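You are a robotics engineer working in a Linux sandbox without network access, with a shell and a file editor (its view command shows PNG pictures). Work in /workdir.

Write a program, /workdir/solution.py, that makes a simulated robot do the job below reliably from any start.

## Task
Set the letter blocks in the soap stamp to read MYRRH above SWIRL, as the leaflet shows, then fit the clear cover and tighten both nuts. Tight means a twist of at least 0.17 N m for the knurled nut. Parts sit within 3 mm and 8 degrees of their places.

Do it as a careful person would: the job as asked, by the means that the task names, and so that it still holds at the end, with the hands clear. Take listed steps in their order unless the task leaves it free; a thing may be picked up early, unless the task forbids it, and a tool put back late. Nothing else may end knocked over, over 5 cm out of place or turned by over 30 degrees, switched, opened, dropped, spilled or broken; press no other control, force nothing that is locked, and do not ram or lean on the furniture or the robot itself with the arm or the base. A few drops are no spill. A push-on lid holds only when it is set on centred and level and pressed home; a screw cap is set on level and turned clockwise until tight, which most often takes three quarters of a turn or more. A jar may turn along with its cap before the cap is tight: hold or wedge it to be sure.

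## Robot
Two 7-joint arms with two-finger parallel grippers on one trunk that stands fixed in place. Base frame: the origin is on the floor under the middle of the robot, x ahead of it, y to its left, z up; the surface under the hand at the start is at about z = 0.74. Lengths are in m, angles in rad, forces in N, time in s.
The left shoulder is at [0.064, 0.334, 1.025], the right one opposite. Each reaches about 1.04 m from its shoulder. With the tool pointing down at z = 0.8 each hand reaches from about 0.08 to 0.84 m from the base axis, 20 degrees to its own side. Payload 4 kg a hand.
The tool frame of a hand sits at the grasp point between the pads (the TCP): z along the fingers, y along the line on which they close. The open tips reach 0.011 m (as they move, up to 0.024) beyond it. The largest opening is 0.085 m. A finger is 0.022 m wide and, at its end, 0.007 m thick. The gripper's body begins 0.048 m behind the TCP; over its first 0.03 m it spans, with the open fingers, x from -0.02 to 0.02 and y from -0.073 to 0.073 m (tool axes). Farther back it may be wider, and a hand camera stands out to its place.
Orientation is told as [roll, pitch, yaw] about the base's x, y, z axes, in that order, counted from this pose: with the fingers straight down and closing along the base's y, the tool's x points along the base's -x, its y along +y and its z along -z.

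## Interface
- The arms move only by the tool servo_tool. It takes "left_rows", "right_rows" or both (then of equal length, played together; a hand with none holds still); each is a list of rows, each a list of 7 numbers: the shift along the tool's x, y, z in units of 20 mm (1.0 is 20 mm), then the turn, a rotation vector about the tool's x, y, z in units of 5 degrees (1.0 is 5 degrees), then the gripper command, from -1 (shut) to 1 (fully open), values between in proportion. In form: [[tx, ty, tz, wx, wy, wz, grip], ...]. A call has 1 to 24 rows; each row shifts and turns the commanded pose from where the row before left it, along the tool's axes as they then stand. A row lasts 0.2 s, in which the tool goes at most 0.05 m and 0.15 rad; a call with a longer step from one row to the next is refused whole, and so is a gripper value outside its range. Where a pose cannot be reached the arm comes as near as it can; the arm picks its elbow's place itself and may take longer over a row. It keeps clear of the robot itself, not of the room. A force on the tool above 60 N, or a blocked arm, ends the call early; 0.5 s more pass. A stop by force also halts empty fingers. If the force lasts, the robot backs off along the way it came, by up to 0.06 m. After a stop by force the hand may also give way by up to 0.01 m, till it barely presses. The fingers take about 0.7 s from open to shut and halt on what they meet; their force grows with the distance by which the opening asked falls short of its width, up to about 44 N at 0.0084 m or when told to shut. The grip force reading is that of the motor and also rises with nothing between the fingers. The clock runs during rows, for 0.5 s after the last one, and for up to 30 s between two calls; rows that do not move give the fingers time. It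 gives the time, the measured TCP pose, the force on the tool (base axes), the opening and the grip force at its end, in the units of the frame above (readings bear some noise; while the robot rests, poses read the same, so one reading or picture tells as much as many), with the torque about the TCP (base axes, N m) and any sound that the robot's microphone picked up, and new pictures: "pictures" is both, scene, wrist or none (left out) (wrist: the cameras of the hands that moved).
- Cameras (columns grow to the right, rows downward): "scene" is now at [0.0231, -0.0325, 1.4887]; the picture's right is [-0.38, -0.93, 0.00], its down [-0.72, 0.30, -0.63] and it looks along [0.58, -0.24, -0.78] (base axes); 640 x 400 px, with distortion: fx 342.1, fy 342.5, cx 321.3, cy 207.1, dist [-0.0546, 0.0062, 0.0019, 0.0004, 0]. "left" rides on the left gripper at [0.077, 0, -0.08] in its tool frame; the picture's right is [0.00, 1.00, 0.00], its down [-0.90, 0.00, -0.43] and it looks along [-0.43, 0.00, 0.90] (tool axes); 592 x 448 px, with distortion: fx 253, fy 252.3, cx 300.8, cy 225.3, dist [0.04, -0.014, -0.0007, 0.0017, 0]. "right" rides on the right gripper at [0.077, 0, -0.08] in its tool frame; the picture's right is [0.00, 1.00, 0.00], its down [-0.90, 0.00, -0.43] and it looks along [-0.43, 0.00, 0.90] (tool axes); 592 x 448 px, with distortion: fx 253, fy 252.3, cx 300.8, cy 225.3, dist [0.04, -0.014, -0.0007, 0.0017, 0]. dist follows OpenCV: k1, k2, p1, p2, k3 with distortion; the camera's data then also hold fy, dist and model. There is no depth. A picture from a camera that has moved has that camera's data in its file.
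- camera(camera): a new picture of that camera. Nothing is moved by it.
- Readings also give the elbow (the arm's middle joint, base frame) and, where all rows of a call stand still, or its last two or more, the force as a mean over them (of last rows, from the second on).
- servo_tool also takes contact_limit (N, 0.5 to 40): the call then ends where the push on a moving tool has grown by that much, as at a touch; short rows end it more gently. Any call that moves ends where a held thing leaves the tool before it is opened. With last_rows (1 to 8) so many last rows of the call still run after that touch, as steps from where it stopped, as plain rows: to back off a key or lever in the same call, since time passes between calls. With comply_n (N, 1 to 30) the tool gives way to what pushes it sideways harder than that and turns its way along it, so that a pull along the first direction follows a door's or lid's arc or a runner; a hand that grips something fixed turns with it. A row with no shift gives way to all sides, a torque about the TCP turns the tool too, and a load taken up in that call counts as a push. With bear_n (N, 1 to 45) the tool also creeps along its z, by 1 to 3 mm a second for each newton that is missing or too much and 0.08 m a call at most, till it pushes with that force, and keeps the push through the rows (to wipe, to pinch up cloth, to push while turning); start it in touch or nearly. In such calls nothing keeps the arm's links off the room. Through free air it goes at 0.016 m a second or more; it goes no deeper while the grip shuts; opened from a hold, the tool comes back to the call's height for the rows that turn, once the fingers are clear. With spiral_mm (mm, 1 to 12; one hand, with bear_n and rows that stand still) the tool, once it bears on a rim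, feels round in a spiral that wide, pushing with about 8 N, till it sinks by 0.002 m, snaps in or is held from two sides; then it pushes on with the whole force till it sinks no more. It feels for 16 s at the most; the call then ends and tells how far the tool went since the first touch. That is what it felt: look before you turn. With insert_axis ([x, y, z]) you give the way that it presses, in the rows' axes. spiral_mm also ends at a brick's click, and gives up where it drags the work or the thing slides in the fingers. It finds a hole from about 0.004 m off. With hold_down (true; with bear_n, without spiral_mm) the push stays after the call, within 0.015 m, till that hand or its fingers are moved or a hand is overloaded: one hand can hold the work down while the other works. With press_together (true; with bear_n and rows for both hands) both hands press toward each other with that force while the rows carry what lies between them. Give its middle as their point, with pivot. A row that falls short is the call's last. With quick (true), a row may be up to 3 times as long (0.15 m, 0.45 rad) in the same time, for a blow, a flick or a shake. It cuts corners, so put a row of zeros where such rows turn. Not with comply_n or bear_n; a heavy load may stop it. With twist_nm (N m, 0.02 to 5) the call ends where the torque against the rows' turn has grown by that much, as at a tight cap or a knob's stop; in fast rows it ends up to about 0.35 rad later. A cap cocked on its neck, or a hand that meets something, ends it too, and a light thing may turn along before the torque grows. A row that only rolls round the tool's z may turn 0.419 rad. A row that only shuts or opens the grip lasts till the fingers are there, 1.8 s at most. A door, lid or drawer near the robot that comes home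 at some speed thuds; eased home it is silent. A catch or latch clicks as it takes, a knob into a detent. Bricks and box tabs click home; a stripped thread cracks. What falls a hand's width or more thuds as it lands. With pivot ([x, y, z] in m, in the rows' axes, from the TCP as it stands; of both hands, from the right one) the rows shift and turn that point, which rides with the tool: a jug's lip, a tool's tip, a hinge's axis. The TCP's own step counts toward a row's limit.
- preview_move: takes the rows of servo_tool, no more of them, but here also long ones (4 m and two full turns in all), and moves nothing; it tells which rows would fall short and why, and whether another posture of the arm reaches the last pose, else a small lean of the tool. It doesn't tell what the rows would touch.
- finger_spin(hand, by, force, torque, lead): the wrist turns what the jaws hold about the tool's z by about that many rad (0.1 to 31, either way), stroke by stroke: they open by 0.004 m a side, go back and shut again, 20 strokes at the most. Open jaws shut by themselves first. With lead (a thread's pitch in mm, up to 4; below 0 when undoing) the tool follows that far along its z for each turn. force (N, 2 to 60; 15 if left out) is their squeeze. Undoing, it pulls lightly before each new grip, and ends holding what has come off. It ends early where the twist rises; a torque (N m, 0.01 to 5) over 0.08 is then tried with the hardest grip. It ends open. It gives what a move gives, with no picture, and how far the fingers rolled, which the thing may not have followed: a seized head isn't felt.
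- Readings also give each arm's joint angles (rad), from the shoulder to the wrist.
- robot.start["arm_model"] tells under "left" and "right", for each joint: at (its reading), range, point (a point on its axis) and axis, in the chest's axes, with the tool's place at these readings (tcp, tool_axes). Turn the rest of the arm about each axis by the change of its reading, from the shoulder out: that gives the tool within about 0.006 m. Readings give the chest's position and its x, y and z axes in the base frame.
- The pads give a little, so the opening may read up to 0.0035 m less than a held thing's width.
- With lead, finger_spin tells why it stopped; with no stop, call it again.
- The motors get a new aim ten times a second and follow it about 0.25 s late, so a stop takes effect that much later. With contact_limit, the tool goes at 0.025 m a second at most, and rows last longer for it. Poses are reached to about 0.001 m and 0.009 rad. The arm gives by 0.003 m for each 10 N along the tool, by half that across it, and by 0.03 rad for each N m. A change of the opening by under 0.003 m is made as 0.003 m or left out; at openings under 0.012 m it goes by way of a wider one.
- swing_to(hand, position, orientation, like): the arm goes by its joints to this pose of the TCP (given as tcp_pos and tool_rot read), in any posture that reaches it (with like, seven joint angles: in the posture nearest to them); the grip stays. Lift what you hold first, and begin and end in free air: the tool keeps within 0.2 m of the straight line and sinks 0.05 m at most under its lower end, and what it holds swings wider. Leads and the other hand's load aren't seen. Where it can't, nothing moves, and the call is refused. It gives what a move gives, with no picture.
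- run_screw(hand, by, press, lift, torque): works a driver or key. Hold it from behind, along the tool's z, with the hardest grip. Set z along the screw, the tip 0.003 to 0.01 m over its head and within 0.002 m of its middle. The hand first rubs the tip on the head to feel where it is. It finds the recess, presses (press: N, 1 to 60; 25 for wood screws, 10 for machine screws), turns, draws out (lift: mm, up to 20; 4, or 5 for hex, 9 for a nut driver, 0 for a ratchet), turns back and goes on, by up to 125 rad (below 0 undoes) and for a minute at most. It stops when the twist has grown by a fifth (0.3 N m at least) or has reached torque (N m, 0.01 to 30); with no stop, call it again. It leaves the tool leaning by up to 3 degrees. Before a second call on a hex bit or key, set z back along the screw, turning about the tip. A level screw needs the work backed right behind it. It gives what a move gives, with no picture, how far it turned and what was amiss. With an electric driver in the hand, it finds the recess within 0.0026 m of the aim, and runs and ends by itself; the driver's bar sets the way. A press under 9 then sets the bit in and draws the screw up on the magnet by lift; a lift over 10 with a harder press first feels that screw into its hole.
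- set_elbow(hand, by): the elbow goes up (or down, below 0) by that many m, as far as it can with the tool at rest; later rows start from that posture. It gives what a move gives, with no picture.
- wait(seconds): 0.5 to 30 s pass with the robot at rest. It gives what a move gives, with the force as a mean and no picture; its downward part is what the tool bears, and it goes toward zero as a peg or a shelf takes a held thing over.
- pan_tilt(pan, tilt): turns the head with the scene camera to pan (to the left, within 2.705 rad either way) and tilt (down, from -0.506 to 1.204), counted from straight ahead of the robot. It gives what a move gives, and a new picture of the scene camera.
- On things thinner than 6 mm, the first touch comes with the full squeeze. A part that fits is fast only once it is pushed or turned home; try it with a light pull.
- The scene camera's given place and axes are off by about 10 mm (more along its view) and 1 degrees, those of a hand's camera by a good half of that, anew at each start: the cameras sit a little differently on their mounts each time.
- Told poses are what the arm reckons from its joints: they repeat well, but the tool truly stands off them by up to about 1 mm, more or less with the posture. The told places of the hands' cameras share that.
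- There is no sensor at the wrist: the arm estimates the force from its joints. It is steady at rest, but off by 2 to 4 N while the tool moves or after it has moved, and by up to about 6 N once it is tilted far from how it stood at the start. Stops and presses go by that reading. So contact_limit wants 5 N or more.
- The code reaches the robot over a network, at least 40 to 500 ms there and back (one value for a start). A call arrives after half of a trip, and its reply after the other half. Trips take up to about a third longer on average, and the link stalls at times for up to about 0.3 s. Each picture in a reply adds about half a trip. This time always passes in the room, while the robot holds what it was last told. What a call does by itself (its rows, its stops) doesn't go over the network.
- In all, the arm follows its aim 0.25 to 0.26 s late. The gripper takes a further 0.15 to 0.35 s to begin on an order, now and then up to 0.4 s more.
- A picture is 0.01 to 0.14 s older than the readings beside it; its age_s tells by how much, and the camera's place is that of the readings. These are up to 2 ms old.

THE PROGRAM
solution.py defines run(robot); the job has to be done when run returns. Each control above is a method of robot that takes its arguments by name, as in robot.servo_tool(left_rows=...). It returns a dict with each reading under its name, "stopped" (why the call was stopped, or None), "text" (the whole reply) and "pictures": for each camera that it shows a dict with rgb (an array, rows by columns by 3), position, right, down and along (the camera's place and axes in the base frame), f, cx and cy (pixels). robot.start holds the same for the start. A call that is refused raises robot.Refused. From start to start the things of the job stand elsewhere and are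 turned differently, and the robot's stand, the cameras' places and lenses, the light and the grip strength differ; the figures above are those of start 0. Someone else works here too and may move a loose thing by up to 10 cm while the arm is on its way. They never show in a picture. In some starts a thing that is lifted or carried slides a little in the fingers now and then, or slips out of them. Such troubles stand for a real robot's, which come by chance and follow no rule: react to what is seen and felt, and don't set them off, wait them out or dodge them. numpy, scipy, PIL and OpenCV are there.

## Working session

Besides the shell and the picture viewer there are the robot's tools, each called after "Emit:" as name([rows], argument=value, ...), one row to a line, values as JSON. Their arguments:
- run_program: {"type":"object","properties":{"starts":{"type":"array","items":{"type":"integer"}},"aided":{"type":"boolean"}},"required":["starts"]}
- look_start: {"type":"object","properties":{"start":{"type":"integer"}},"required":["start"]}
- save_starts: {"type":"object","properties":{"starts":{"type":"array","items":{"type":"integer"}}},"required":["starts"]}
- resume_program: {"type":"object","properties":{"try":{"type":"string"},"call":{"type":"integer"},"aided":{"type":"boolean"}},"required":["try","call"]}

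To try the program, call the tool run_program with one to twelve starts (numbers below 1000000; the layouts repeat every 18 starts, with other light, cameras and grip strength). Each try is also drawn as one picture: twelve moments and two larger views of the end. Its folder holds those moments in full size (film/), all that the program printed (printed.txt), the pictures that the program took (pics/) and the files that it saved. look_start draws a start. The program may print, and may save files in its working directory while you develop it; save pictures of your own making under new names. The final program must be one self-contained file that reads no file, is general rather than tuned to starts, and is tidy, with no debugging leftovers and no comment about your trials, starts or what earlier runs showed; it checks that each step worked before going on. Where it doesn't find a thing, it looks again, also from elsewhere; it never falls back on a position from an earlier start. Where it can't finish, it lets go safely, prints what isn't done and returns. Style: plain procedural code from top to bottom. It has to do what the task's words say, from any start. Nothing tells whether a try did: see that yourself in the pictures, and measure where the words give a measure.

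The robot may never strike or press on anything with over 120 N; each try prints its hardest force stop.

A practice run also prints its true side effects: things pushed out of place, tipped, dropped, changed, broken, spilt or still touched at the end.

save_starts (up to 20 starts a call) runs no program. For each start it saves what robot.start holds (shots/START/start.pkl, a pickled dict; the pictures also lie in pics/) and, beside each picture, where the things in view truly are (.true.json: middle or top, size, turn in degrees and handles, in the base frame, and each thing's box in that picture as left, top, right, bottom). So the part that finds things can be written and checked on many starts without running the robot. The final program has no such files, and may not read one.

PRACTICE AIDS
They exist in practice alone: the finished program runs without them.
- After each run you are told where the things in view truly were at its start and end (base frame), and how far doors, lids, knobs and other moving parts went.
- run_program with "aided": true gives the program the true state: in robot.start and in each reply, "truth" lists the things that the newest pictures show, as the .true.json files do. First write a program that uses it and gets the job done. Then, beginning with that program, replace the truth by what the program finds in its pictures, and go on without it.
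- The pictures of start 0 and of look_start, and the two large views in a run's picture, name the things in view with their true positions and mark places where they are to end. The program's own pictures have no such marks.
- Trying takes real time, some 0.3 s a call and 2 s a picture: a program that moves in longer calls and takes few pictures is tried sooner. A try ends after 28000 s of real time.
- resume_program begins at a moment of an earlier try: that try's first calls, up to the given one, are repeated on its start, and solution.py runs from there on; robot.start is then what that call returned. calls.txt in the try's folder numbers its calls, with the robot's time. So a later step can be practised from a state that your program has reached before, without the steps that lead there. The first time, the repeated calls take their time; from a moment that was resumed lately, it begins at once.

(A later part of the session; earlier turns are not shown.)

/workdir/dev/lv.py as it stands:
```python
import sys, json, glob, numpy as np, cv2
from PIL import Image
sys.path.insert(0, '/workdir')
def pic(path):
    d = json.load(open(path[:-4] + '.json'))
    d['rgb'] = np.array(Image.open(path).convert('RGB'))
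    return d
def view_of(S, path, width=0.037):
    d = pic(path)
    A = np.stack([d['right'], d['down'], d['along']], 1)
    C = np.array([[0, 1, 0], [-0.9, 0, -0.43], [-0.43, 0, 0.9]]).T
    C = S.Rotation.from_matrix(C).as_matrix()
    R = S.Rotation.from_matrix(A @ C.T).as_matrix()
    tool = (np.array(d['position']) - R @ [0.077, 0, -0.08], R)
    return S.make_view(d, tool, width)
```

```bash
cd /workdir && cat src/p3.py src/p4.py
```

```text
# ---------------------------------------------------------------- matching shapes

def peak_offset(before, peak, after):
    """Where a parabola through three evenly spaced values peaks, from the middle one."""
    bend = before - 2 * peak + after
    return float(np.clip((before - after) / (2 * bend), -0.5, 0.5)) if bend < 0 else 0.0


def best_match(view, image, pattern, guess, reach, turns, cell):
    """Shifts and turns a pattern on its level. Gives the best correlation and the place for it.

    pattern(place) draws the thing as seen from above in its own axes, with pixels of size cell.
    """
    results = []
    for turn in turns:
        place = guess[0], about_z(turn) @ guess[1]
        drawing = pattern(place)
        steps = round(reach / cell)
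        grid = plane_grid((drawing.shape[1] // 2 + steps) * cell, (drawing.shape[0] // 2 + steps) * cell, cell)
        scores = cv2.matchTemplate(rectify(view, image, to_base(place, grid)), drawing, cv2.TM_CCOEFF_NORMED)
        row, column = np.unravel_index(scores.argmax(), scores.shape)
        padded = np.pad(scores, 1, mode="reflect")
        x = column - steps + peak_offset(*padded[row + 1, column:column + 3])
        y = steps - row - peak_offset(*padded[row:row + 3, column + 1])
        results.append((float(scores.max()), to_base(place, [x * cell, y * cell, 0])))
    scores = [score for score, _ in results]
    best = int(np.argmax(scores))
    between = peak_offset(*scores[best - 1:best + 2]) if 0 < best < len(turns) - 1 else 0.0
    turn = np.interp(best + between, range(len(turns)), turns)
    return scores[best], (results[best][1], about_z(turn) @ guess[1])


def silhouette(view, place, parts, half_length, half_width, cell):
    """Convex parts, each with its shade, drawn where the camera sees them on the level of place."""
    canvas = np.zeros(plane_grid(half_length, half_width, cell).shape[:2], np.uint8)
    middle = np.array(canvas.shape[::-1]) // 2
    eye = to_local(place, view["position"])
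    for solid, shade in parts:
        rays = to_local(place, solid) - eye
        flat = eye[:2] - rays[:, :2] * eye[2] / np.minimum(rays[:, 2:], -0.01)
        corners = np.round((flat * [1, -1] / cell + middle) * 16).astype(np.int32)
        cv2.fillConvexPoly(canvas, cv2.convexHull(corners), 255 * shade, cv2.LINE_AA, 4)
    return smooth(canvas / 255, 1.0)


def patches(view, material, level, least_area, most_area):
    """The middles, on this level, of the patches of a material that have such an area."""
    cell = 1.5 * MM
    below = np.r_[on_level(view, view["centre"] - [0, 60], level)[:2], level]
    half = min(0.32, 1.3 * (view["position"][2] - level))
    grid = plane_grid(half, half, cell) + below
    image = materials(view)[material] * (1 - hidden_mask(view))
    mask = (rectify(view, image, grid) > 0.5).astype(np.uint8)
    mask = cv2.morphologyEx(cv2.morphologyEx(mask, cv2.MORPH_CLOSE, np.ones((3, 3), np.uint8)),
                            cv2.MORPH_OPEN, np.ones((3, 3), np.uint8))
    _, _, stats, middles = cv2.connectedComponentsWithStats(mask)
    found = [grid[round(y), round(x)] for (x, y), area in zip(middles[1:], stats[1:, 4] * cell ** 2)
             if least_area < area < most_area]
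    return [point for point in found if not behind_leaflet(view, point)]


def fully_seen(view, solids):
    """Whether these solids lie within the picture, and not behind the fingers."""
    inside = in_picture(view, project(view, np.vstack(solids))).all()
    return inside and not (solids_mask(view, solids) & hidden_mask(view)).any()


# ---------------------------------------------------------------- the leaflets

def paper_rim(view):
    """Points of the table's level along the lower rim of the paper that hangs into the picture."""
    paper = cv2.morphologyEx((materials(view)["paper"] > 0.5).astype(np.uint8), cv2.MORPH_CLOSE,
                             np.ones((7, 7), np.uint8))
    _, labels, stats, _ = cv2.connectedComponentsWithStats(paper)
    paper = np.isin(labels, 1 + np.flatnonzero((stats[1:, 1] < 3) & (stats[1:, 4] > 400)))
    rim = [on_level(view, (column, np.flatnonzero(paper[:, column])[-1] + 1), TABLE)
           for column in range(0, paper.shape[1], 2) if paper[:, column].any()]
    return [point for point in rim if abs(point[1] - view["position"][1]) < 0.27]


def find_leaflets(views):
    """Each leaflet as the place of the middle of its foot, with x outward, and its half length."""
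    points, leaflets = np.array([point for view in views for point in paper_rim(view)]), []
    while len(points) > 12:
        lines = []
        for angle in np.radians(np.arange(-12, 12.1, 0.5)):
            depths = points @ about_z(angle)[:, 0]
            near = np.abs(depths[:, None] - depths) < 3 * MM
            lines.append((near.sum(1).max(), angle, near[near.sum(1).argmax()]))
        _, angle, on_line = max(lines, key=lambda line: line[0])
        local = points @ about_z(angle)
        along = np.sort(local[on_line, 1])
        run = max(np.split(along, np.flatnonzero(np.diff(along) > 0.05) + 1), key=len)
        if len(run) < 12 or run[-1] - run[0] < 0.03:
            break
        middle = about_z(angle) @ [np.median(local[on_line, 0]), (run[0] + run[-1]) / 2, TABLE]
        leaflets.append(((middle, about_z(angle)), (run[-1] - run[0]) / 2))
        points = points[(local[:, 1] < run[0] - 0.09) | (local[:, 1] > run[-1] + 0.09)]
    return leaflets


def leaflet_clearance(points):
    """How far each point stays from the leaning leaflets; below 0 it lies behind one."""
    clearance = np.ones(len(points))
    for foot, half_length in state.leaflets:
        x, y, z = to_local(foot, points).T
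        ahead = z * math.sin(LEAFLET_LEAN) - x * math.cos(LEAFLET_LEAN)
        clearance = np.minimum(clearance, np.maximum(ahead, np.abs(y) - half_length))
    return clearance


def behind_leaflet(view, point):
    """Whether the ray to this point meets a leaflet, so that what it shows is only printed."""
    ray = (point - view["position"]) * (view["position"][2] - TABLE) / (view["position"][2] - point[2])
    return (leaflet_clearance(view["position"] + np.linspace(0, 1, 30)[:, None] * ray) < 0).any()


# ---------------------------------------------------------------- finding the body, and the camera by it

def body_parts(body):
    sockets = [to_base(body, rectangle(SOCKET_LENGTH, SOCKET_WIDTH) + socket) for socket in SOCKETS]
    return [(body_slab(body), 1)] + [(solid, 0) for solid in sockets + body_solids(body)]


def match_body(view, guess, reach, turns):
    """Looks for the body around a guess. Gives its place, the share of its edges that fit, and these."""
    teal = materials(view)["teal"]
    for cell, reach, turns in ((2 * MM, reach, turns), (1 * MM, 4 * MM, range(-6, 7, 2))):
        _, guess = best_match(view, teal, lambda place: silhouette(
            view, place, body_parts(place), 0.088, 0.052, cell), guess, reach, np.radians(turns), cell)
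    return fit_body(view, right_way_round(view, guess))


def right_way_round(view, body):
    """The body's two ends are alike: the blocks that are set tell which is which, else its last place."""
    def fitness(place):
        reads = [match_face(view, seat_place(place, slot), TEXT[slot], 2 * MM, [0])[0] for slot in state.filled]
        kept = place[1][:, 0] @ state.body[1][:, 0] > 0 if state.body else 0
        return sum(read > 0.78 for read in reads) + kept / 2

    return max((body, (body[0], about_z(math.pi) @ body[1])), key=fitness)


def find_body(views):
    """The body's place in the view that shows it best, or None."""
    best, most = None, 50
    for view in views:
        for point in patches(view, "teal", TABLE + BODY_HEIGHT, 0.002, 0.02):
            body, share, edges = match_body(view, (point, np.eye(3)), 0.03, range(0, 360 if state.filled else 180, 8))
            if share > 0.45 and share * len(edges[0]) > most:
                best, most = body, share * len(edges[0])
    return best


def calibrate(views, body):
    """The camera's error on its mount and the body's place that best explain these views of it."""
    fits = [match_body(view, body, 0.02, range(-9, 10, 3)) for view in views]
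    seen = [(view, edges) for view, (_, share, edges) in zip(views, fits) if share > 0.5]
    if len(seen) < 3:
        return None

    def errors(values):
        place = level_place(*values[6:])
        parts = [edge_errors(aim_view(view, values[:6]), place, edges) for view, edges in seen]
        return np.concatenate(parts + [values[:3] / 0.006, values[3:6] / 0.01,
                                       [(values[8] - TABLE - BODY_HEIGHT) / 0.0003]])

    values = solve(errors, np.r_[state.mount_error, body[0], heading(body[1][:, 0])], scale=1.0)
    return values[:6], level_place(*values[6:]), float(np.median(np.abs(errors(values))))


# ---------------------------------------------------------------- finding blocks, nuts and the cover

@functools.lru_cache(maxsize=None)
def face_drawing(letters, blur):
    """A block's top with the mean of these letters over the red bar, blurred by tenths of a millimetre."""
    face = np.ones((161, 131, 3), np.float32)
    for letter in letters:
        ink = np.zeros(face.shape[:2], np.uint8)
        stroke = np.array(STROKES[letter]) * [10, -10] + [65, 80]
        cv2.polylines(ink, [np.round(stroke).astype(np.int32)], False, 1, 15)
        face -= 0.72 * ink[..., None] / len(letters)
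    face[139:156, 13:118] = [0.67, 0.25, 0.23]
    return cv2.GaussianBlur(face, (0, 0), blur, borderType=cv2.BORDER_REPLICATE)[::5, ::5].copy()


def match_face(view, guess, letters, reach, turns):
    blur = round(0.9 * np.linalg.norm(guess[0] - view["position"]) / view["focal"][0] / (0.1 * MM))
    return best_match(view, view["rgb"], lambda _: face_drawing(letters, blur), guess, reach,
                      np.radians(turns), 0.5 * MM)


def read_block(view, guess):
    """The upright block near this place, or None."""
    score, place = match_face(view, guess, "".join(STROKES), 2.5 * MM, range(-12, 13, 6))
    if score < 0.45:
        return None
    letter = max(STROKES, key=lambda letter: match_face(view, place, letter, 1.5 * MM, (-4, 0, 4))[0])
    score, place = match_face(view, place, letter, 1.5 * MM, range(-8, 9, 2))
    return SimpleNamespace(kind="block", letter=letter, place=place, score=score) if score > 0.82 else None


def small_spots(view, image, level, least, most_area):
    """The small spots where the image stands out by more than least: middle and heading of each."""
    image = cv2.morphologyEx(smooth(image, 0.8), cv2.MORPH_TOPHAT, np.ones((17, 17), np.uint8))
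    mask = image > np.maximum(least, 0.55 * cv2.dilate(image, np.ones((5, 5), np.uint8)))
    _, labels, stats, middles = cv2.connectedComponentsWithStats((mask & (hidden_mask(view) == 0)).astype(np.uint8))
    spots = []
    for label in range(1, len(stats)):
        point = on_level(view, middles[label], level)
        pixel_size = (point - view["position"]) @ view["axes"][:, 2] / view["focal"][0]
        if stats[label, 4] >= 5 and stats[label, 4] * pixel_size ** 2 < most_area and in_range(view, point):
            along = np.linalg.eigh(np.cov(np.nonzero(labels == label)[::-1]))[1][:, 1]
            spots.append((point, heading(on_level(view, middles[label] + along, level) - point)))
    return spots


def in_range(view, point):
    """Whether the camera is near enough and steep enough over this point to tell what stands there."""
    height = view["position"][2] - point[2]
    return flat_distance(point, view["position"]) < min(1.15 * height, 0.22) and not behind_leaflet(view, point)


def find_upright_blocks(view):
    red, green, _ = cv2.split(view["rgb"])
    redness = (red - green).clip(0) / cv2.dilate(smooth(green, 1), np.ones((7, 7), np.uint8)).clip(0.5)
    blocks = []
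    for bar, yaw in small_spots(view, redness, TABLE + BLOCK_HEIGHT, 0.09, 70 * MM ** 2):
        for axes in (about_z(yaw), about_z(yaw + math.pi)):
            blocks.append(read_block(view, (bar + BAR_OFFSET * axes[:, 1], axes)))
    return strongest([block for block in blocks if block])


def strongest(things):
    """Of things that claim the same spot, only the one that matches best."""
    kept = []
    for thing in sorted(things, key=lambda thing: -thing.score):
        if all(flat_distance(thing.place[0], other.place[0]) > 12 * MM for other in kept):
            kept.append(thing)
    return kept


def nut_solids(place):
    return [to_base(place, drum(NUT_RADIUS, (0, -KNURL_HEIGHT))),
            to_base(place, drum(BOSS_RADIUS, (-KNURL_HEIGHT, -NUT_HEIGHT)))]


def match_nut(view, guess, reach):
    """The nut near this place, or None. It is told by its plain grey top with the black bore."""
    bore = smooth(np.linalg.norm(plane_grid(7 * MM, 7 * MM, 0.25 * MM), axis=2) > BORE_RADIUS, 3)
    score, place = best_match(view, view["rgb"].mean(2), lambda _: bore, guess, reach, [0], 0.25 * MM)
    ring, middle = (rectify(view, view["rgb"], to_base(place, [drum(radius, (0,))]))[0] for radius in (9 * MM, MM))
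    plain = np.ptp(ring.mean(0)) < 0.15 * ring.mean() and ring.mean(1).std() < 0.15 * ring.mean()
    if score < 0.87 or not plain or middle.mean() > 0.6 * ring.mean():
        return None
    return SimpleNamespace(kind="nut", letter="", place=place, score=score)


def find_nuts(view):
    darkness = -np.log(view["rgb"].mean(2) + 0.15)
    nuts = [match_nut(view, (bore, np.eye(3)), 3 * MM)
            for bore, _ in small_spots(view, darkness, TABLE + NUT_HEIGHT, 0.35, 80 * MM ** 2)]
    return strongest([nut for nut in nuts if nut])


def cover_solids(place):
    """The handle with its rounded edges, and the plate."""
    half, round_off = np.array([HANDLE_LENGTH, HANDLE_WIDTH, HANDLE_HEIGHT]) / 2, 2 * MM
    handle = np.vstack([box(*np.outer(half - round_off * (1 - axis), [-1, 1])) for axis in np.eye(3)])
    plate = box((-COVER_LENGTH / 2, COVER_LENGTH / 2), (-COVER_WIDTH / 2, COVER_WIDTH / 2), (0, -COVER_THICKNESS))
    return [to_base(place, handle + half * UP), to_base(place, plate)]


def fit_plate(view, guess):
    """Refines the cover's place on the faint outline of its plate; None if that does not show."""
    tint, hidden = smooth(tealness(view), 0.8), hidden_mask(view, cover_solids(guess)[:1])
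    points, directions = polygon_marks(rectangle(COVER_LENGTH, COVER_WIDTH), 3 * MM, 3 * MM)
    facing = ((to_local(guess, view["position"]) - points) * np.cross(directions, UP)).sum(1) > 0
    marks = points - COVER_THICKNESS * facing[:, None] * UP, directions
    cover = guess
    for reach in (10, 6, 3, 2):
        edges, visible = find_edges(view, tint, cover, marks, reach, hidden, 0.008)
        if len(edges[0]) < 30:
            return None
        x, y, yaw = solve(lambda v: np.r_[edge_errors(view, level_place(v[0], v[1], guess[0][2], v[2]), edges),
                                          (v[:2] - guess[0][:2]) / MM],
                          np.r_[cover[0][:2], heading(cover[1][:, 0])])
        cover = level_place(x, y, guess[0][2], yaw)
    return cover if (np.abs(edge_errors(view, cover, edges)) < 1).sum() > 0.4 * visible else None


def match_cover(view, guess, reach, turns):
    """The cover near this place, or None. It is told by its wooden handle."""
    for cell, reach, turns in ((1.5 * MM, reach, turns), (0.5 * MM, 3 * MM, range(-9, 10, 3))):
        score, guess = best_match(view, materials(view)["wood"], lambda place: silhouette(
            view, place, [(cover_solids(place)[0], 1)], 0.045, 0.036, cell), guess, reach, np.radians(turns), cell)
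    place = fit_plate(view, guess) if score > 0.8 else None
    return SimpleNamespace(kind="cover", letter="", place=place, score=score) if place else None


def find_covers(view):
    covers = [match_cover(view, (point - HANDLE_HEIGHT / 2 * UP, np.eye(3)), 6 * MM, range(0, 180, 10))
              for point in patches(view, "wood", TABLE + COVER_THICKNESS + HANDLE_HEIGHT / 2, 3e-4, 2e-3)
              if in_range(view, point)]
    return [cover for cover in covers if cover]


def fallen_solids(place, rest):
    """A block whose head has its middle at this level place, resting on its face, side or top."""
    axes = place[1] @ RESTS[rest]
    return block_solids((place[0] + HEAD_HEIGHT / 2 * axes[:, 2], axes))


def fallen_size(rest):
    """The extent of a fallen block's head along the axes of its level place."""
    return np.abs(RESTS[rest]) @ [HEAD_LENGTH, HEAD_WIDTH, HEAD_HEIGHT]


def match_fallen(view, point, floor):
    """The block that lies on this floor near the point, or stands on its head there; or None."""
    cream, matches = materials(view)["cream"], []
    for rest in RESTS:
        guess = np.r_[point[:2], floor + fallen_size(rest)[2] / 2], np.eye(3)
        for cell, reach, turns in ((1.5 * MM, 9 * MM, range(0, 360, 15)), (0.5 * MM, 2 * MM, range(-12, 13, 3))):
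            score, guess = best_match(view, cream, lambda place: silhouette(
                view, place, [(solid, 1) for solid in fallen_solids(place, rest)], 0.03, 0.024, cell),
                guess, reach, np.radians(turns), cell)
        matches.append(SimpleNamespace(kind="fallen", letter="", place=guess, score=score, rest=rest))
    best = max(matches, key=lambda match: match.score)
    return best if best.score > 0.7 else None


def find_fallen_blocks(view, known_solids):
    """The blocks in sight on the table that lie, or stand on their heads, apart from what is known."""
    known, blocks = solids_mask(view, known_solids, 2), []
    for point in patches(view, "cream", TABLE + 10 * MM, 1.5e-4, 1.3e-3):
        if in_sight(view, point) and not sample(known, project(view, [point]))[0]:
            blocks.append(match_fallen(view, point, TABLE))
    return [block for block in blocks if block]


def in_sight(view, point):
    """Whether a block or nut at this point of the table would show in this view."""
    foot = np.r_[point[:2], TABLE]
    return (in_range(view, foot + 1.3 * BLOCK_HEIGHT * UP) and flat_distance(foot, view["position"]) < 0.19
            and fully_seen(view, [foot + drum(17 * MM, (0, BLOCK_HEIGHT), 8)]))


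def solids_of(thing):
    if thing.kind == "fallen":
        return fallen_solids(thing.place, thing.rest)
    if thing.kind == "body":
        return [body_slab(thing.place)] + body_solids(thing.place)
    return {"nut": nut_solids, "cover": cover_solids}.get(thing.kind, block_solids)(thing.place)
```

```bash
cd /workdir && cat src/p5.py src/p6.py
```

```text
# ---------------------------------------------------------------- keeping track of the table

MAP_CELL = 2.5 * MM
MAP = plane_grid(0.36, 0.62, MAP_CELL) + [0.6, -0.3, RACK_TOP]


def stamp():
    return SimpleNamespace(kind="body", letter="", place=state.body)


def on_stamp(point):
    return state.body and (np.abs(to_local(state.body, point)[:2]) < [BODY_LENGTH / 2, BODY_WIDTH / 2]).all()


def map_cells(points):
    return np.round((np.asarray(points) - MAP[0, 0])[..., :2] * [1, -1] / MAP_CELL).astype(np.int32)


def note_racks(view):
    """Adds the wood in this view to the map, and outlines the racks: the wood that is wide enough for one."""
    in_view = (in_picture(view, project(view, MAP)) & (rectify(view, hidden_mask(view), MAP) == 0)
               & (np.linalg.norm(MAP - view["position"], axis=2) < 1.5 * (view["position"][2] - RACK_TOP)))
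    state.wood[in_view] = rectify(view, materials(view)["wood"], MAP)[in_view] > 0.5
    wide = cv2.morphologyEx(state.wood, cv2.MORPH_CLOSE, np.ones((7, 7), np.uint8))
    wide = cv2.dilate(cv2.erode(wide, np.ones((19, 19), np.uint8)), np.ones((17, 17), np.uint8))
    state.racks = np.zeros_like(wide)
    for contour in cv2.findContours(wide, cv2.RETR_EXTERNAL, cv2.CHAIN_APPROX_SIMPLE)[0]:
        cv2.fillConvexPoly(state.racks, np.round(cv2.boxPoints(cv2.minAreaRect(contour))).astype(np.int32), 1)


def on_rack(point):
    return sample(state.racks, map_cells([point]))[0] > 0


def note(view):
    """Brings the stamp's place, the racks and the loose things up to date. Gives the things in this view."""
    state.body = find_body([view]) or state.body
    note_racks(view)
    found = find_upright_blocks(view) + find_nuts(view) + find_covers(view)
    found = [thing for thing in found if not on_stamp(thing.place[0])]
    for thing in found:
        if thing.kind == "block" and (thing.letter not in TEXT or on_rack(thing.place[0])):
            thing.kind = "spare"
    things = found + [old for old in state.things if not in_sight(view, old.place[0]) and not on_stamp(old.place[0])
                      and all(flat_distance(old.place[0], new.place[0]) > 15 * MM for new in found)]
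    known = [solid for thing in things + [stamp()] for solid in solids_of(thing)]
    fallen = [block for block in find_fallen_blocks(view, known) if not on_rack(block.place[0])]
    state.things = things + fallen
    return found + fallen


def obstacles(near, but):
    """Points on the tops of all that stands near this point, but for one thing."""
    heights = state.racks * np.float32(RACK_TOP)
    things = [thing for thing in state.things + [stamp()] if thing.place is not but.place]
    for solid in sorted((solid for thing in things for solid in solids_of(thing)), key=lambda s: s[:, 2].max()):
        cv2.fillConvexPoly(heights, cv2.convexHull(map_cells(solid)), solid[:, 2].max())
    points = np.c_[MAP[heights > 0][:, :2], heights[heights > 0]]
    return np.vstack([points[np.linalg.norm(points[:, :2] - near[:2], axis=1) < 0.22], [[0, 0, 0]]])


def survey_places(second_round):
    """Tool places from which the camera sees the whole work area, the far row last."""
    rows = ((0.44, 0.0, (-0.07, -0.32, -0.57)), (0.58, 0.0, (-0.59, -0.32, -0.05)), (0.72, 0.22, (-0.04, -0.32, -0.59)))
    if second_round:
        rows = ((0.33, 0.0, (-0.1, -0.45)), (0.46, 0.0, (-0.72, -0.45, -0.2, 0.07)),
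                (0.62, 0.15, (0.07, -0.2, -0.45, -0.72)), (0.76, 0.5, (-0.68, -0.45, -0.2, 0.03)))
    return [(np.array([x, y, 0.92]), tool_frame(math.pi, lean)) for x, lean, ys in rows for y in ys]


def places_over(point):
    """Tool places, the best first, that put the camera right above this point."""
    toward = heading(shoulder("right") - point)
    for lean, turn in itertools.product((0.2, 0.45), (0.0, 0.8, -0.8)):
        rotation = tool_frame(toward + turn, lean)
        yield np.r_[point[:2], TABLE + 0.21] - rotation @ [0.077, 0, -0.08], rotation


def look_over(point):
    return look() if any(travel(place) for place in places_over(point)) else None


def search(have_it, hint):
    """Looks at the spot hinted at, then over the whole table from two sets of places, until it is found."""
    update = note if state.load is None else lambda view: setattr(state, "body", find_body([view]) or state.body)
    view = look_over(hint)
    if view:
        update(view)
    for second_round in (False, True):
        for place in sorted(survey_places(second_round), key=lambda place: flat_distance(place[0] + [0.05, 0, 0], hint)):
            if have_it():
                return True
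            if travel(place):
                update(look())
    return have_it()


def calibrate_on_body():
    """Looks at the body from several sides to find how the camera sits on its mount."""
    toward, views = heading(shoulder("right") - state.body[0]), []
    for turn, lean in ((1.6, 0), (0, 0), (0, 0.45), (-1.6, 0), (1.3, 0.35), (-1.3, 0.35), (0.8, 0.2), (-0.8, 0.2)):
        rotation = tool_frame(toward + turn, lean)
        if len(views) < 5 and travel((state.body[0] - (0.09 + 0.05 * lean) * rotation[:, 2], rotation)):
            views.append(look())
    result = calibrate(views, state.body)
    if result and result[2] < 0.5:
        state.mount_error, state.body, _ = result
        state.calibrated = True


def get_to_know_the_table():
    """Finds the leaflets and the stamp, calibrates the camera, and then notes all the loose things."""
    for attempt in range(4):
        views = [look() for place in survey_places(attempt % 2) if travel(place)]
        state.leaflets = state.leaflets or find_leaflets(views[-3:])
        state.body = find_body(views)
        if state.body:
            calibrate_on_body()
        if state.calibrated:
            body, views = state.body, [aim_view(view, state.mount_error) for view in views]
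            state.leaflets = find_leaflets(views[-3:]) or state.leaflets
            for view in views:
                note(view)
            state.body = body
            return
    raise GiveUp("the stamp body was not found")


# ---------------------------------------------------------------- moving about

def hand_solids(width):
    """Boxes, in the tool frame, that enclose the gripper and its camera."""
    tip, inner = tip_reach(width), width / 2
    pad = box((-0.011, 0.011), (inner, inner + 0.008), (tip - 0.038, tip))
    return [pad, pad * [1, -1, 1],
            box((-0.016, 0.016), (-inner - 0.028, inner + 0.028), (-0.05, tip - 0.034)),
            box((-0.022, 0.022), (-0.075, 0.075), (-0.085, -0.04)),
            box((-0.056, 0.1), (-0.046, 0.046), (-0.12, -0.083))]


def box_distance(points, corners):
    return np.linalg.norm(np.maximum(corners.min(0) - points, points - corners.max(0)).clip(0), axis=1).min()


def hand_clearance(place, width, points):
    """How far the gripper at this place stays from these points and from the leaflets."""
    solids, local = hand_solids(width), to_local(place, points)
    return min([box_distance(local, solid) for solid in solids]
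               + [leaflet_clearance(to_base(place, np.vstack(solids))).min()])


def outline(hand):
    """The corners, in the tool frame, of the gripper and its load."""
    load = state.load.solids if state.load and hand == "right" else []
    return np.vstack(hand_solids(opening(hand)) + load)


def hovering(place, hand="right"):
    """The place above this one at which the hand and its load are over all that stands on the table."""
    return raised(place, max(0.0, SAFE_HEIGHT - to_base(place, outline(hand))[:, 2].min()))


def rise(hand="right"):
    if hovering(state.aim[hand], hand)[0][2] > state.aim[hand][0][2] + 2 * MM:
        glide(hovering(state.aim[hand], hand), hand, step=0.015)


def path_is_clear(hand, first, last):
    for angles in np.linspace(first, last, 14)[1:-1]:
        corners = to_base(forward_kinematics(hand, angles)[0], outline(hand))
        if corners[:, 2].min() < SAFE_HEIGHT - 6 * MM or leaflet_clearance(corners).min() < 0.012:
            return False
    return True


def travel(place, hand="right", then=()):
    """Takes the tool over the table to a place, in a posture that also suits the places that follow."""
    angles = find_posture(hand, [place, *then])
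    if angles is None or leaflet_clearance(to_base(place, outline(hand))).min() < 5 * MM:
        return False
    rise(hand)
    if not path_is_clear(hand, joints(hand), angles):
        detour = find_posture(hand, [(np.array([0.5, shoulder(hand)[1], 0.96]), tool_frame(math.pi))])
        detour[6] = (joints(hand)[6] + angles[6]) / 2
        swing(hand, forward_kinematics(hand, detour)[0], detour)
    return swing(hand, place, angles)


def settle(place):
    """Takes out what the tool's place is off by after a move through free air."""
    for _ in range(2):
        if flat_distance(tool_place()[0], place[0]) < 0.35 * MM:
            return
        state.aim["right"] = tool_place()[0], place[1]
        glide(place)


def park(hand):
    side = 1 if hand == "left" else -1
    travel((np.array([0.38, 0.3 if side > 0 else -0.42, 1.03]), tool_frame(math.pi + side * 0.0)), hand)


# ---------------------------------------------------------------- taking things and putting them down

def grip_spot(thing):
    """Where a thing is pinched, its extent along its x and y there, and the level that the tips stay over."""
    if thing.kind == "fallen":
        corners = np.vstack(fallen_solids((np.zeros(3), np.eye(3)), thing.rest))
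        middle = (corners[:, 0].min() + corners[:, 0].max()) / 2
        return [middle, 0, 0], np.ptp(corners, axis=0)[:2], corners[:, 2].min()
    return {"block": ([0, 0, -5 * MM], (HEAD_LENGTH, HEAD_WIDTH), -BLOCK_HEIGHT),
            "nut": ([0, 0, -4.5 * MM], (2 * NUT_RADIUS, 2 * NUT_RADIUS), -NUT_HEIGHT),
            "cover": ([0, 0, 12.5 * MM], (HANDLE_LENGTH, HANDLE_WIDTH), 0.0),
            "body": ([0, 0, -3 * MM], (BODY_LENGTH, BODY_WIDTH), -BODY_HEIGHT)}[thing.kind]


def make_grasp(thing, turn, lean, shift=0.0):
    """The grasp with the tool turned so against the thing, and shifted along the thing's x."""
    spot, extent, floor = grip_spot(thing)
    width = extent[1] if abs(math.sin(turn)) < 0.5 else extent[0]
    rotation = tool_frame(turn, lean)
    tip = np.array(spot) + [shift, 0, 0] + 5.5 * MM * rotation[:, 2]
    tip[2] = max(tip[2], floor + 3 * MM + 11 * MM * math.sin(lean))
    tool = within(thing.place, (tip - tip_reach(width) * rotation[:, 2], rotation))
    return SimpleNamespace(tool=tool, width=width, lean=lean, turn=turn, shift=shift,
                           opening=min(FULL_OPENING, width + (15 if width > 0.05 else 11) * MM))


def upright_grasps(thing):
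    """The grasps with which a thing can be fitted. A block is taken off its middle, away from its neighbour."""
    if thing.kind == "nut":
        return [make_grasp(thing, turn, 0.0) for turn in np.arange(12) * math.pi / 6]
    shifts = {"block": [4 * MM], "body": [0.0, 0.012, -0.012, 0.024, -0.024]}.get(thing.kind, [0.0])
    return [make_grasp(thing, turn, 0.0, shift) for shift in shifts for turn in (0.0, math.pi)]


def other_grasps(thing):
    """Grasps, ever more leaning, with which a thing can be brought to a better spot."""
    count = {"nut": 12, "body": 2}.get(thing.kind, 4)
    return [[make_grasp(thing, turn, lean) for turn in np.arange(count) * 2 * math.pi / count]
            for lean in (0.0, 0.2, 0.35, 0.5, 0.65, 0.8)]


def watch_place(grasp):
    """The tool drawn back along the fingers, from where the camera has the thing in sight."""
    rotation = grasp.tool[1]
    lowest = to_base(grasp.tool, np.vstack(hand_solids(grasp.opening)))[:, 2].min()
    return grasp.tool[0] + max(0.06, (SAFE_HEIGHT - lowest) / -rotation[2, 2]) * -rotation[:, 2], rotation


def best_grasp(thing, grasps):
    """Of the grasps that have room and are in reach, the one with the most room and the least turning."""
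    points = obstacles(thing.place[0], thing)
    for grasp in grasps:
        grasp.room = hand_clearance(grasp.tool, grasp.opening, points)
    ranked = sorted(grasps, key=lambda grasp: (-round(min(grasp.room, 8 * MM), 3), abs(grasp.shift),
                                               apart(grasp.tool, tool_place())[1]))
    return next((grasp for grasp in ranked if grasp.room > 0.5 * MM and find_posture(
        "right", [watch_place(grasp), grasp.tool, raised(grasp.tool, 0.07)]) is not None), None)


def seen_again(thing, view):
    """The thing as this view shows it, turned like before if it has like sides; None if it is not there."""
    found = note(view)
    if thing.kind == "body":
        return stamp()
    for other in found:
        if (other.kind, other.letter, getattr(other, "rest", 0)) == (thing.kind, thing.letter, getattr(thing, "rest", 0)):
            if flat_distance(other.place[0], thing.place[0]) < 0.02:
                if thing.kind == "cover" or getattr(thing, "rest", 0) == "top":
                    side = np.sign(other.place[1][:, 0] @ thing.place[1][:, 0]) or 1
                    other.place = other.place[0], other.place[1] * [side, side, 1]
                return other
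    state.things = [other for other in state.things if other is not thing]
    state.lost_at = thing.place[0]
    return None


def take(thing, grasp):
    """Looks at the thing from close by, grips it and lifts it off. False if it is not where it was."""
    rise()
    set_opening(grasp.opening)
    if not travel(watch_place(grasp), then=[grasp.tool, raised(grasp.tool, 0.07)]):
        raise Mishap("the hand did not get to the part")
    planned, thing = grasp, seen_again(thing, look())
    if thing is None:
        return False
    grasp = make_grasp(thing, planned.turn, planned.lean, planned.shift)
    distance, angle = apart(grasp.tool, planned.tool)
    if distance > 0.012 or angle > 0.2:
        return False
    glide((grasp.tool[0] - 0.025 * grasp.tool[1][:, 2], grasp.tool[1]), step=0.015)
    if not glide(grasp.tool, step=0.005, contact_limit=8):
        raise Mishap("the fingers met something on their way down")
    at_grip = tool_place()
    set_opening(0.0)
    if abs(opening() - grasp.width) > 3.5 * MM:
        raise Mishap("the fingers did not close on the part as they should")
    hold = within(inverse(grasp.tool), thing.place)
    hold[0][[0, 2]] = to_local(at_grip, thing.place[0])[[0, 2]]
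    solids = solids_of(SimpleNamespace(**{**vars(thing), "place": hold}))
    state.things = [other for other in state.things if other is not thing]
    state.load = SimpleNamespace(thing=thing, hold=hold, width=opening(), solids=solids)
    return True


def tool_for(place):
    """The tool's place that brings the load to this place."""
    return within(place, inverse(state.load.hold))


def release():
    width, state.load = state.load.width, None
    set_opening(width + 8 * MM)
    rise()


def free_spots(thing, reach, wanted=np.array([0.44, -0.28])):
    """Spots of the near part of the table with that much room all round, those near the wanted one first."""
    points = np.vstack([obstacles(np.array([0.46, y]), thing) for y in (-0.1, -0.3, -0.5)])[:, :2]
    spots = [np.array(spot) for spot in itertools.product(np.arange(0.38, 0.59, 0.02), np.arange(-0.56, -0.05, 0.02))]
    spots = [spot for spot in spots if np.linalg.norm(points - spot, axis=1).min() > reach]
    return sorted(spots, key=lambda spot: flat_distance(spot, wanted))


def put_down(height, tipping=np.eye(3), suits=lambda place: True):
    """Puts the load on a free spot, tipped so, with its origin at this height and where it suits."""
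    thing = state.load.thing
    reach = 0.095 if thing.kind == "cover" else 0.045
    for spot in free_spots(thing, reach)[:40]:
        points = obstacles(spot, thing)
        places = [level_place(*spot, TABLE + height, yaw) for yaw in np.arange(12) * math.pi / 6]
        for place in sorted(places, key=lambda place: apart(tool_for((place[0], place[1] @ tipping)), tool_place())[1]):
            tool = tool_for((place[0], place[1] @ tipping))
            if hand_clearance(tool, state.load.width + 8 * MM, points) < 8 * MM or not suits(place):
                continue
            if travel(hovering(tool), then=[tool]):
                glide(raised(tool, 0.012), step=0.008, contact_limit=6)
                glide(raised(tool, -2 * MM), step=0.002, contact_limit=6)
                release()
                view = look_over(place[0])
                if view:
                    note(view)
                return
    raise Mishap("there is no room to put the part down")


def tipping_grasp(block):
    """A steeply leaning grasp; a quarter turn about its closing line brings the block nearer to upright."""
    return make_grasp(block, 0.0, math.radians(50), 9 * MM if block.rest == "top" else 7 * MM)


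def raise_block(block):
    """One step toward standing a fallen block up: tips it over, or lays it where there is room for that."""
    view = look_over(block.place[0])
    block = next((thing for thing in (note(view) if view else [block]) if thing.kind == "fallen"
                  and flat_distance(thing.place[0], block.place[0]) < 0.025), None)
    if block is None:
        return
    size = fallen_size(block.rest)
    grasp = best_grasp(block, [tipping_grasp(block)])
    if grasp and grasp.room > 4 * MM:
        if take(block, grasp):
            put_down(size[0] / 2 if block.rest == "top" else BLOCK_HEIGHT - HEAD_HEIGHT / 2, about_y(-math.pi / 2))
        return

    def can_be_tipped(place):
        laid = SimpleNamespace(**{**vars(block), "place": place})
        grasp = best_grasp(laid, [tipping_grasp(laid)])
        return grasp and grasp.room > 10 * MM

    bring_nearer(block, can_be_tipped)


def bring_nearer(thing, suits):
    """Carries a thing, in whatever grasp reaches it, to a free spot that suits."""
    grasp = next(filter(None, (best_grasp(thing, grasps) for grasps in other_grasps(thing))), None)
    if grasp is None:
        state.things.remove(thing)
        raise Mishap("a part cannot be reached")
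    if take(thing, grasp):
        put_down(-grip_spot(thing)[2] if thing.kind != "cover" else COVER_THICKNESS, suits=suits)


def in_reach(tool):
    return find_posture("right", [raised(tool, 0.065), tool]) is not None


def fitting_grasp(thing, goals):
    """A grasp with which the thing can be brought straight to one of the goals, or None."""
    grasps = [grasp for grasp in upright_grasps(thing)
              if any(in_reach(within(goal, within(inverse(thing.place), grasp.tool))) for goal in goals)]
    return best_grasp(thing, grasps)


def fetch(kind, letter, goals):
    """Gets such a part into the fingers, held so that it can go to one of the goals."""
    def at_hand():
        parts = [thing for thing in state.things if (thing.kind, thing.letter) == (kind, letter)]
        return parts or [thing for thing in state.things if thing.kind == "fallen" and kind == "block"]

    for _ in range(16):
        if not at_hand() and not search(at_hand, state.body[0] if state.lost_at is None else state.lost_at):
            raise GiveUp(f"no {letter} {kind} was found")
        thing = min(at_hand(), key=lambda thing: flat_distance(thing.place[0], state.body[0]))
        if thing.kind == "fallen":
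            raise_block(thing)
            continue
        grasp = fitting_grasp(thing, goals)
        if grasp is None:
            bring_nearer(thing, lambda place: fitting_grasp(SimpleNamespace(**{**vars(thing), "place": place}), goals))
        elif take(thing, grasp):
            return
    raise Mishap("the part could not be taken")
```

```bash
cd /workdir && cat src/p7.py dev/trace.py dev/data.py dev/inhand.py dev/mk.sh
```

```text
# ---------------------------------------------------------------- fitting parts to the stamp

def refit_body(view):
    """Finds the stamp in this view, or else elsewhere. True if it is about where it was thought to be."""
    before = state.body
    body, share, edges = match_body(view, before, 8 * MM, range(-6, 7, 3))
    log("refit", round(share, 2), len(edges[0]), np.round(apart(body, before), 4))
    if share > 0.45:
        state.body = body
    else:
        state.body = find_body([view]) or before
        if not search(lambda: state.body is not before, before[0]):
            raise GiveUp("the stamp was not found again")
    distance, angle = apart(state.body, before)
    return share > 0.45 and distance < 5 * MM and angle < 0.08


def bring_over(goals_on):
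    """Brings the load over one of its goals on the stamp. Gives the tool's place for the load to be home."""
    for _ in range(4):
        tools = [tool_for(goal) for goal in goals_on(state.body)]
        order = sorted(range(len(tools)), key=lambda index: apart(tools[index], tool_place())[1])
        index = next((i for i in order if travel(raised(hovering(tools[i]), 0.01), then=[tools[i]])), None)
        if index is None:
            raise Mishap("the stamp is out of reach")
        if refit_body(look()):
            return tool_for(goals_on(state.body)[index])
    raise Mishap("the stamp does not keep its place")


def lower_home(tool, entry):
    """Lowers the load by touch, feeling round if it lands on the rim at that height. True if it is home."""
    above = raised(tool, entry + 5 * MM)
    if glide(above, step=0.006, contact_limit=8):
        settle(above)
        log("above", ((tool_place()[0] - above[0]) / MM).round(1))
        glide(raised(tool, -3 * MM), step=0.002, contact_limit=6)
    log("down", ((tool_place()[0] - tool[0]) / MM).round(1), state.reading["right_wrist_force"])
    if 3 * MM < tool_place()[0][2] - tool[0][2] < entry + 4 * MM:
        reply = servo("right", [still_row("right")] * 4, bear_n=8, spiral_mm=3)
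        state.aim["right"] = tool_place()
        log("spiral", ((tool_place()[0] - tool[0]) / MM).round(1), reply["stopped"])
    return tool_place()[0][2] - tool[0][2] < 3 * MM


def block_is_set(view, slot):
    seat = seat_place(state.body, slot)
    block = read_block(view, seat)
    log("check", slot, block and (block.letter, round(block.score, 2), (to_local(seat, block.place[0]) / MM).round(1)))
    return block and block.letter == TEXT[slot] and np.all(np.array(apart(block.place, seat)) < [2 * MM, 0.12])


def set_block(slot):
    def goals_on(body):
        return [seat_place(body, slot)]

    fetch("block", TEXT[slot], goals_on(state.body))
    if not lower_home(bring_over(goals_on), BLOCK_HEIGHT - HEAD_HEIGHT):
        raise Mishap("the block did not go into its socket")
    release()
    state.filled.append(slot)
    glide(raised(state.aim["right"], 0.02))
    view = look()
    refit_body(view)
    if not block_is_set(view, slot):
        state.filled.remove(slot)
        raise Mishap("the block does not sit in its socket")


def fit_cover():
    def goals_on(body):
        return [cover_place(body), cover_place((body[0], about_z(math.pi) @ body[1]))]

    fetch("cover", "", goals_on(state.body))
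    if not lower_home(bring_over(goals_on), STUD_HEIGHT - COLLAR_HEIGHT):
        raise Mishap("the cover did not go over the studs")
    release()
    state.covered = True
    glide(raised(state.aim["right"], 0.05))
    view = look()
    refit_body(view)
    cover = match_cover(view, cover_place(state.body), 4 * MM, [0])
    log("cover", cover and (round(cover.score, 2), (to_local(cover_place(state.body), cover.place[0]) / MM).round(1)))


# ---------------------------------------------------------------- the nuts

SPIN_SWEEP = 2.5


def surface_points(solids):
    return np.vstack([box(*np.linspace(solid.min(0), solid.max(0), 5).T) for solid in solids])


def two_hand_plan(body, end):
    """The left tool's place for pinching the other stud and the right one's for the nut, or None."""
    near, far = nut_place(body, end)[0], nut_place(body, 1 - end, STUD_HEIGHT)[0]
    plans = []
    for turn in (0.0, 0.4, -0.4, 0.8, -0.8):
        rotation = tool_frame(heading(near - far) + turn, -0.65)
        left = far - 0.02 * rotation[:, 2], rotation
        angles = find_posture("left", [raised(left, 0.07), left])
        if angles is None:
            continue
        arm = forward_kinematics("left", angles)[1]
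        arm = np.vstack([np.linspace(arm[5], arm[3], 8), np.linspace(arm[3], arm[1], 8)])
        points = to_base(left, surface_points(hand_solids(0.03)))
        if min(flat_distance(point, near) for point in arm) < 0.25 or leaflet_clearance(points).min() < 0.02:
            continue
        for yaw in heading(far - near) - SPIN_SWEEP / 2 + np.array([0.0, 0.4, -0.4, 0.8, -0.8]):
            right = near + 0.016 * UP, tool_frame(yaw)
            angles = find_posture("right", [raised(right, 0.05), right])
            if angles is not None and -2.6 < angles[6] < 2.8 - SPIN_SWEEP:
                gap = min(hand_clearance((right[0], tool_frame(yaw + swept)), 0.038, points)
                          for swept in np.linspace(-0.3, SPIN_SWEEP, 8))
                plans.append((gap, left, yaw))
    best = max(plans, key=lambda plan: plan[0], default=(0.0,))
    return best[1:] if best[0] > 0.025 else None


def move_stamp(suits):
    """Lifts the stamp by its sides, just over what is in the way, and sets it on a free spot that suits."""
    grasp = next(filter(None, (best_grasp(stamp(), grasps)
                               for grasps in [upright_grasps(stamp())] + other_grasps(stamp())[1:4])), None)
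    if grasp is None:
        raise GiveUp("there is no room to take hold of the stamp")
    if not take(stamp(), grasp):
        return
    spots = free_spots(stamp(), 0.1, np.array([0.42, -0.14]))
    for spot, yaw in itertools.product(spots[:30], np.radians([70, 250, 90, 270, 110, 290, 45, 225])):
        place = level_place(*spot, state.body[0][2], yaw)
        if suits(place) and in_reach(tool_for(place)):
            travel(hovering(tool_for(place)), then=[tool_for(place)])
            glide(raised(tool_for(place), 0.01), step=0.008, contact_limit=8)
            glide(raised(tool_for(place), -2 * MM), step=0.002, contact_limit=8)
            state.body = place
            break
    release()
    view = look_over(state.body[0])
    refit_body(view)


def steady_stamp(left):
    """Pinches the far stud, or the nut on it, with the left hand."""
    set_opening(0.042, "left")
    if not travel(raised(left, 0.07), "left", then=[left]) or not glide(left, "left", step=0.006, contact_limit=8):
        raise Mishap("the left hand did not get to the stud")
    set_opening(0.0, "left")
    log("left", opening("left"), state.reading["left_wrist_force"])
    if opening("left") < 3 * MM:
        raise Mishap("the left hand missed the stud")


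def free_stamp():
    if state.grip["left"] < 0.9:
        set_opening(0.042, "left")
        glide(raised(state.aim["left"], 0.07), "left", step=0.015)
        park("left")
        set_opening(FULL_OPENING, "left")


def spin(angle):
    reply = take_reading(state.robot.finger_spin(hand="right", by=angle, force=15, torque=0.27, lead=1.0))
    state.aim["right"], state.grip["right"] = tool_place(), 2 * opening() / FULL_OPENING - 1
    log("spin", reply["clock"], reply.get("fingers rolled"), reply["stopped"], tool_place()[0], joints("right")[6])
    return "torque" in (reply["stopped"] or "")


def tighten_nut():
    ends = [end for end in (0, 1) if end not in state.nutted]
    end = next((end for end in ends if two_hand_plan(state.body, end)), None)
    if end is None:
        move_stamp(lambda place: any(two_hand_plan(place, end) for end in ends))
        raise Mishap("the stamp had to be moved")
    fetch("nut", "", [within(nut_place(state.body, end), level_place(0, 0, 0, turn)) for turn in range(6)])
    left, yaw = two_hand_plan(state.body, end)

    def goals_on(body):
        return [(nut_place(body, end, NUT_START)[0], tool_frame(yaw) @ state.load.hold[1])]

    bring_over(goals_on)
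    left, _ = two_hand_plan(state.body, end)
    steady_stamp(left)
    if not refit_body(look()):
        raise Mishap("the stamp moved")
    tool = tool_for(goals_on(state.body)[0])
    if not lower_home(tool, 6 * MM):
        raise Mishap("the nut did not go onto the stud")
    state.load = None
    for stage in range(6):
        if spin(12.5):
            break
        glide(raised(tool, -min(6, 2 * (stage + 1)) * MM))
    spin(1.5)
    state.nutted.append(end)
    glide(raised(state.aim["right"], 0.06), step=0.015)
    view = look()
    refit_body(view)
    nut = match_nut(view, nut_place(state.body, end), 4 * MM)
    log("nut", nut and (round(nut.score, 2), (to_local(nut_place(state.body, end), nut.place[0]) / MM).round(1)))
    free_stamp()


# ---------------------------------------------------------------- the job

def recover():
    """After a mishap: both hands up and empty."""
    free_stamp()
    if state.load:
        thing = state.load.thing
        put_down(-grip_spot(thing)[2] if thing.kind != "cover" else COVER_THICKNESS)
    else:
        set_opening(max(opening() + 8 * MM, 0.03))
        rise()


def carry_out(step, *arguments):
    for _ in range(6):
        try:
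            return step(*arguments)
        except Mishap as mishap:
            print("Trying again:", mishap)
        try:
            recover()
        except Mishap as mishap:
            print("While clearing up:", mishap)
    raise GiveUp("a step failed too often")


def run(robot):
    begin(robot)
    try:
        park("left")
        get_to_know_the_table()
        for slot in range(len(TEXT)):
            carry_out(set_block, slot)
        carry_out(fit_cover)
        carry_out(tighten_nut)
        carry_out(tighten_nut)
        print("Done.")
    except GiveUp as reason:
        print("Not done:", reason)
    park("right")


# ---- development aids (not part of the final program)
def log(*a):
    print("%7.1f" % state.reading["clock"], *a)


def _wrap(name, fmt):
    fn = globals()[name]

    def inner(*a, **k):
        try:
            log(">" + name, fmt(*a, **k))
        except Exception as e:
            log(">" + name, "?", e)
        return fn(*a, **k)
    globals()[name] = inner


def _th(t):
    return "%s %s %s %s %d" % (t.kind, t.letter, getattr(t, "rest", ""), t.place[0].round(4), np.degrees(heading(t.place[1][:, 0])))


_wrap("take", lambda t, g: _th(t) + " turn %.2f lean %.2f room %.3f" % (g.turn, g.lean, g.room))
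_wrap("put_down", lambda h, *a, **k: round(h, 4))
_wrap("search", lambda f, h: h.round(3))
_wrap("raise_block", _th)
_wrap("move_stamp", lambda s: _th(stamp()))
_wrap("set_block", lambda s: TEXT[s])
_take_reading = take_reading


def take_reading(reply):
    s = reply.get("stopped")
    if s and "as at a touch" not in s and "grew by" not in s:
        log("STOPPED", s[:200])
    if reply.get("sound"):
        log("SOUND", reply["sound"])
    return _take_reading(reply)


_know = get_to_know_the_table


def get_to_know_the_table():
    _know()
    log("mount", (state.mount_error * 1e3).round(1), _th(stamp()), [(f[0].round(3), round(h, 2)) for f, h in state.leaflets])
    log("things", "".join(sorted(t.letter for t in state.things if t.kind == "block")), [(t.kind, t.letter) for t in state.things if t.kind != "block"])
import sys, json, glob, pickle, time, types
sys.path.insert(0, '/workdir/dev'); from lv import *
import os
src = ''.join(open(f).read() for f in sorted(glob.glob('/workdir/src/p*.py'))) + '\ndef log(*a): print(*a)\n'
S = types.ModuleType('S'); open('/tmp/S_src.py', 'w').write(src); exec(compile(src, '/tmp/S_src.py', 'exec'), S.__dict__)
class Rb: pass
def init(k=0):
    r = Rb(); r.start = pickle.load(open(f'/workdir/shots/{k % 18}/start.pkl', 'rb')); S.begin(r)
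def load(run):
    init(int(run.split('start')[1]))
    L = json.load(open(f'/workdir/runs/{run}/log.json'))
    files = sorted(glob.glob(f'/workdir/runs/{run}/pics/*_right.png'))[1:]
    views = []
    for f, e in zip(files, L['log']):
        tool = (np.array(e['tool'][0]), np.array(e['tool'][1])); v = S.make_view(pic(f), [S.to_base(tool, s) for s in S.finger_solids(e['w'])]); v['tool'] = tool; v['tag'] = e['tag']; v['file'] = f; views.append(v)
    return views, L['things']
RUNS = sorted(os.path.basename(p) for p in glob.glob('/workdir/runs/*') if os.path.exists(p + '/log.json'))
def calibrated(run):
    views, T = load(run)
    me, z, leaf = pickle.load(open(f'/workdir/runs/{run}/cal.pkl', 'rb'))
    S.state.mount_error, S.state.calibrated, S.state.leaflets = me, True, leaf
    return [S.aim_view(v, me) for v in views], T
from data import *
import lv
np.set_printoptions(suppress=True, linewidth=170)
def getview(f, me, width=0.018):
    d = pic(f); A = np.stack([d['right'], d['down'], d['along']], 1)
    a = np.arctan2(0.43, 0.9); a = np.radians(25.5)
    C = np.array([[0, 1, 0], [-np.cos(a), 0, -np.sin(a)], [-np.sin(a), 0, np.cos(a)]]).T
    R = S.Rotation.from_matrix(A @ C.T).as_matrix(); tool = (np.array(d['position']) - R @ [0.077, 0, -0.08], R)
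    S.state.mount_error = me
    v = S.make_view(d, [S.to_base(tool, s) for s in S.finger_solids(width)]); v['tool'] = tool
    return v
def fit_held(v, hold, letter, free):
    grid = S.plane_grid(6.5e-3, 8e-3, 0.5e-3); tpl = S.face_drawing(letter, 5); tpl = (tpl - tpl.mean((0, 1))); tpl /= np.linalg.norm(tpl)
    def place(x):
        w = np.zeros(6); w[free] = x
        return hold[0] + w[:3], S.Rotation.from_rotvec(w[3:]).as_matrix() @ hold[1]
    def err(x):
        px = S.project(v, S.to_base(S.within(v['tool'], place(x)), grid))
        im = np.dstack([S.sample(v['rgb'][..., c], px) for c in range(3)]); im -= im.mean((0, 1))
        return (im / np.linalg.norm(im) - tpl).ravel()
    r = S.least_squares(lambda y: err(y * 1e-3), np.zeros(len(free)), diff_step=None, x_scale=[1 if i < 3 else 30 for i in free], jac='3-point')
    return place(r.x * 1e-3), 1 - r.cost, r.x
if __name__ == '__main__':
    init(0); me = np.array([2.5, -3.1, -3., 0.2, 14.7, 13.2]) * 1e-3; S.state.calibrated = True
    files = sorted(glob.glob('/workdir/runs/020_start0/pics/*_right.png'))
    slot = 0
    for f in files[15:52]:
        v = getview(f, me)
        best = None
        for turn in (0, np.pi):
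            t = S.SimpleNamespace(kind='block', place=(np.zeros(3), np.eye(3))); g = S.make_grasp(t, turn, 0, 0.004); hold = S.inverse(g.tool)
            for L in 'MYRHSWIL':
                sc, pl = S.match_face(v, S.within(v['tool'], hold), L, 0.003, [0])
                if best is None or sc > best[0]: best = sc, L, turn, hold, S.to_local(v['tool'], pl[0])
        if best[0] < 0.75: continue
        sc, L, turn, hold, p = best
        a = fit_held(v, hold, L, [0, 1]); b = fit_held(v, hold, L, [0, 1, 2]); c = fit_held(v, hold, L, [0, 1, 2, 4])
        print(f[-13:-10], L, round(turn), round(sc, 2), ((p - hold[0]) * 1e3).round(2)[:2], '| xy', a[2].round(2), round(a[1], 3), '| xyz', b[2].round(2), '| xyzp', c[2].round(2), round(c[1], 3), 'toolrot', S.Rotation.from_matrix(v['tool'][1] @ S.FINGERS_DOWN).as_euler('xyz').round(3)[:2])
#!/bin/bash
cd /workdir && cat src/p?.py dev/trace.py "$@" > solution.py && python3 -c "import solution"
```

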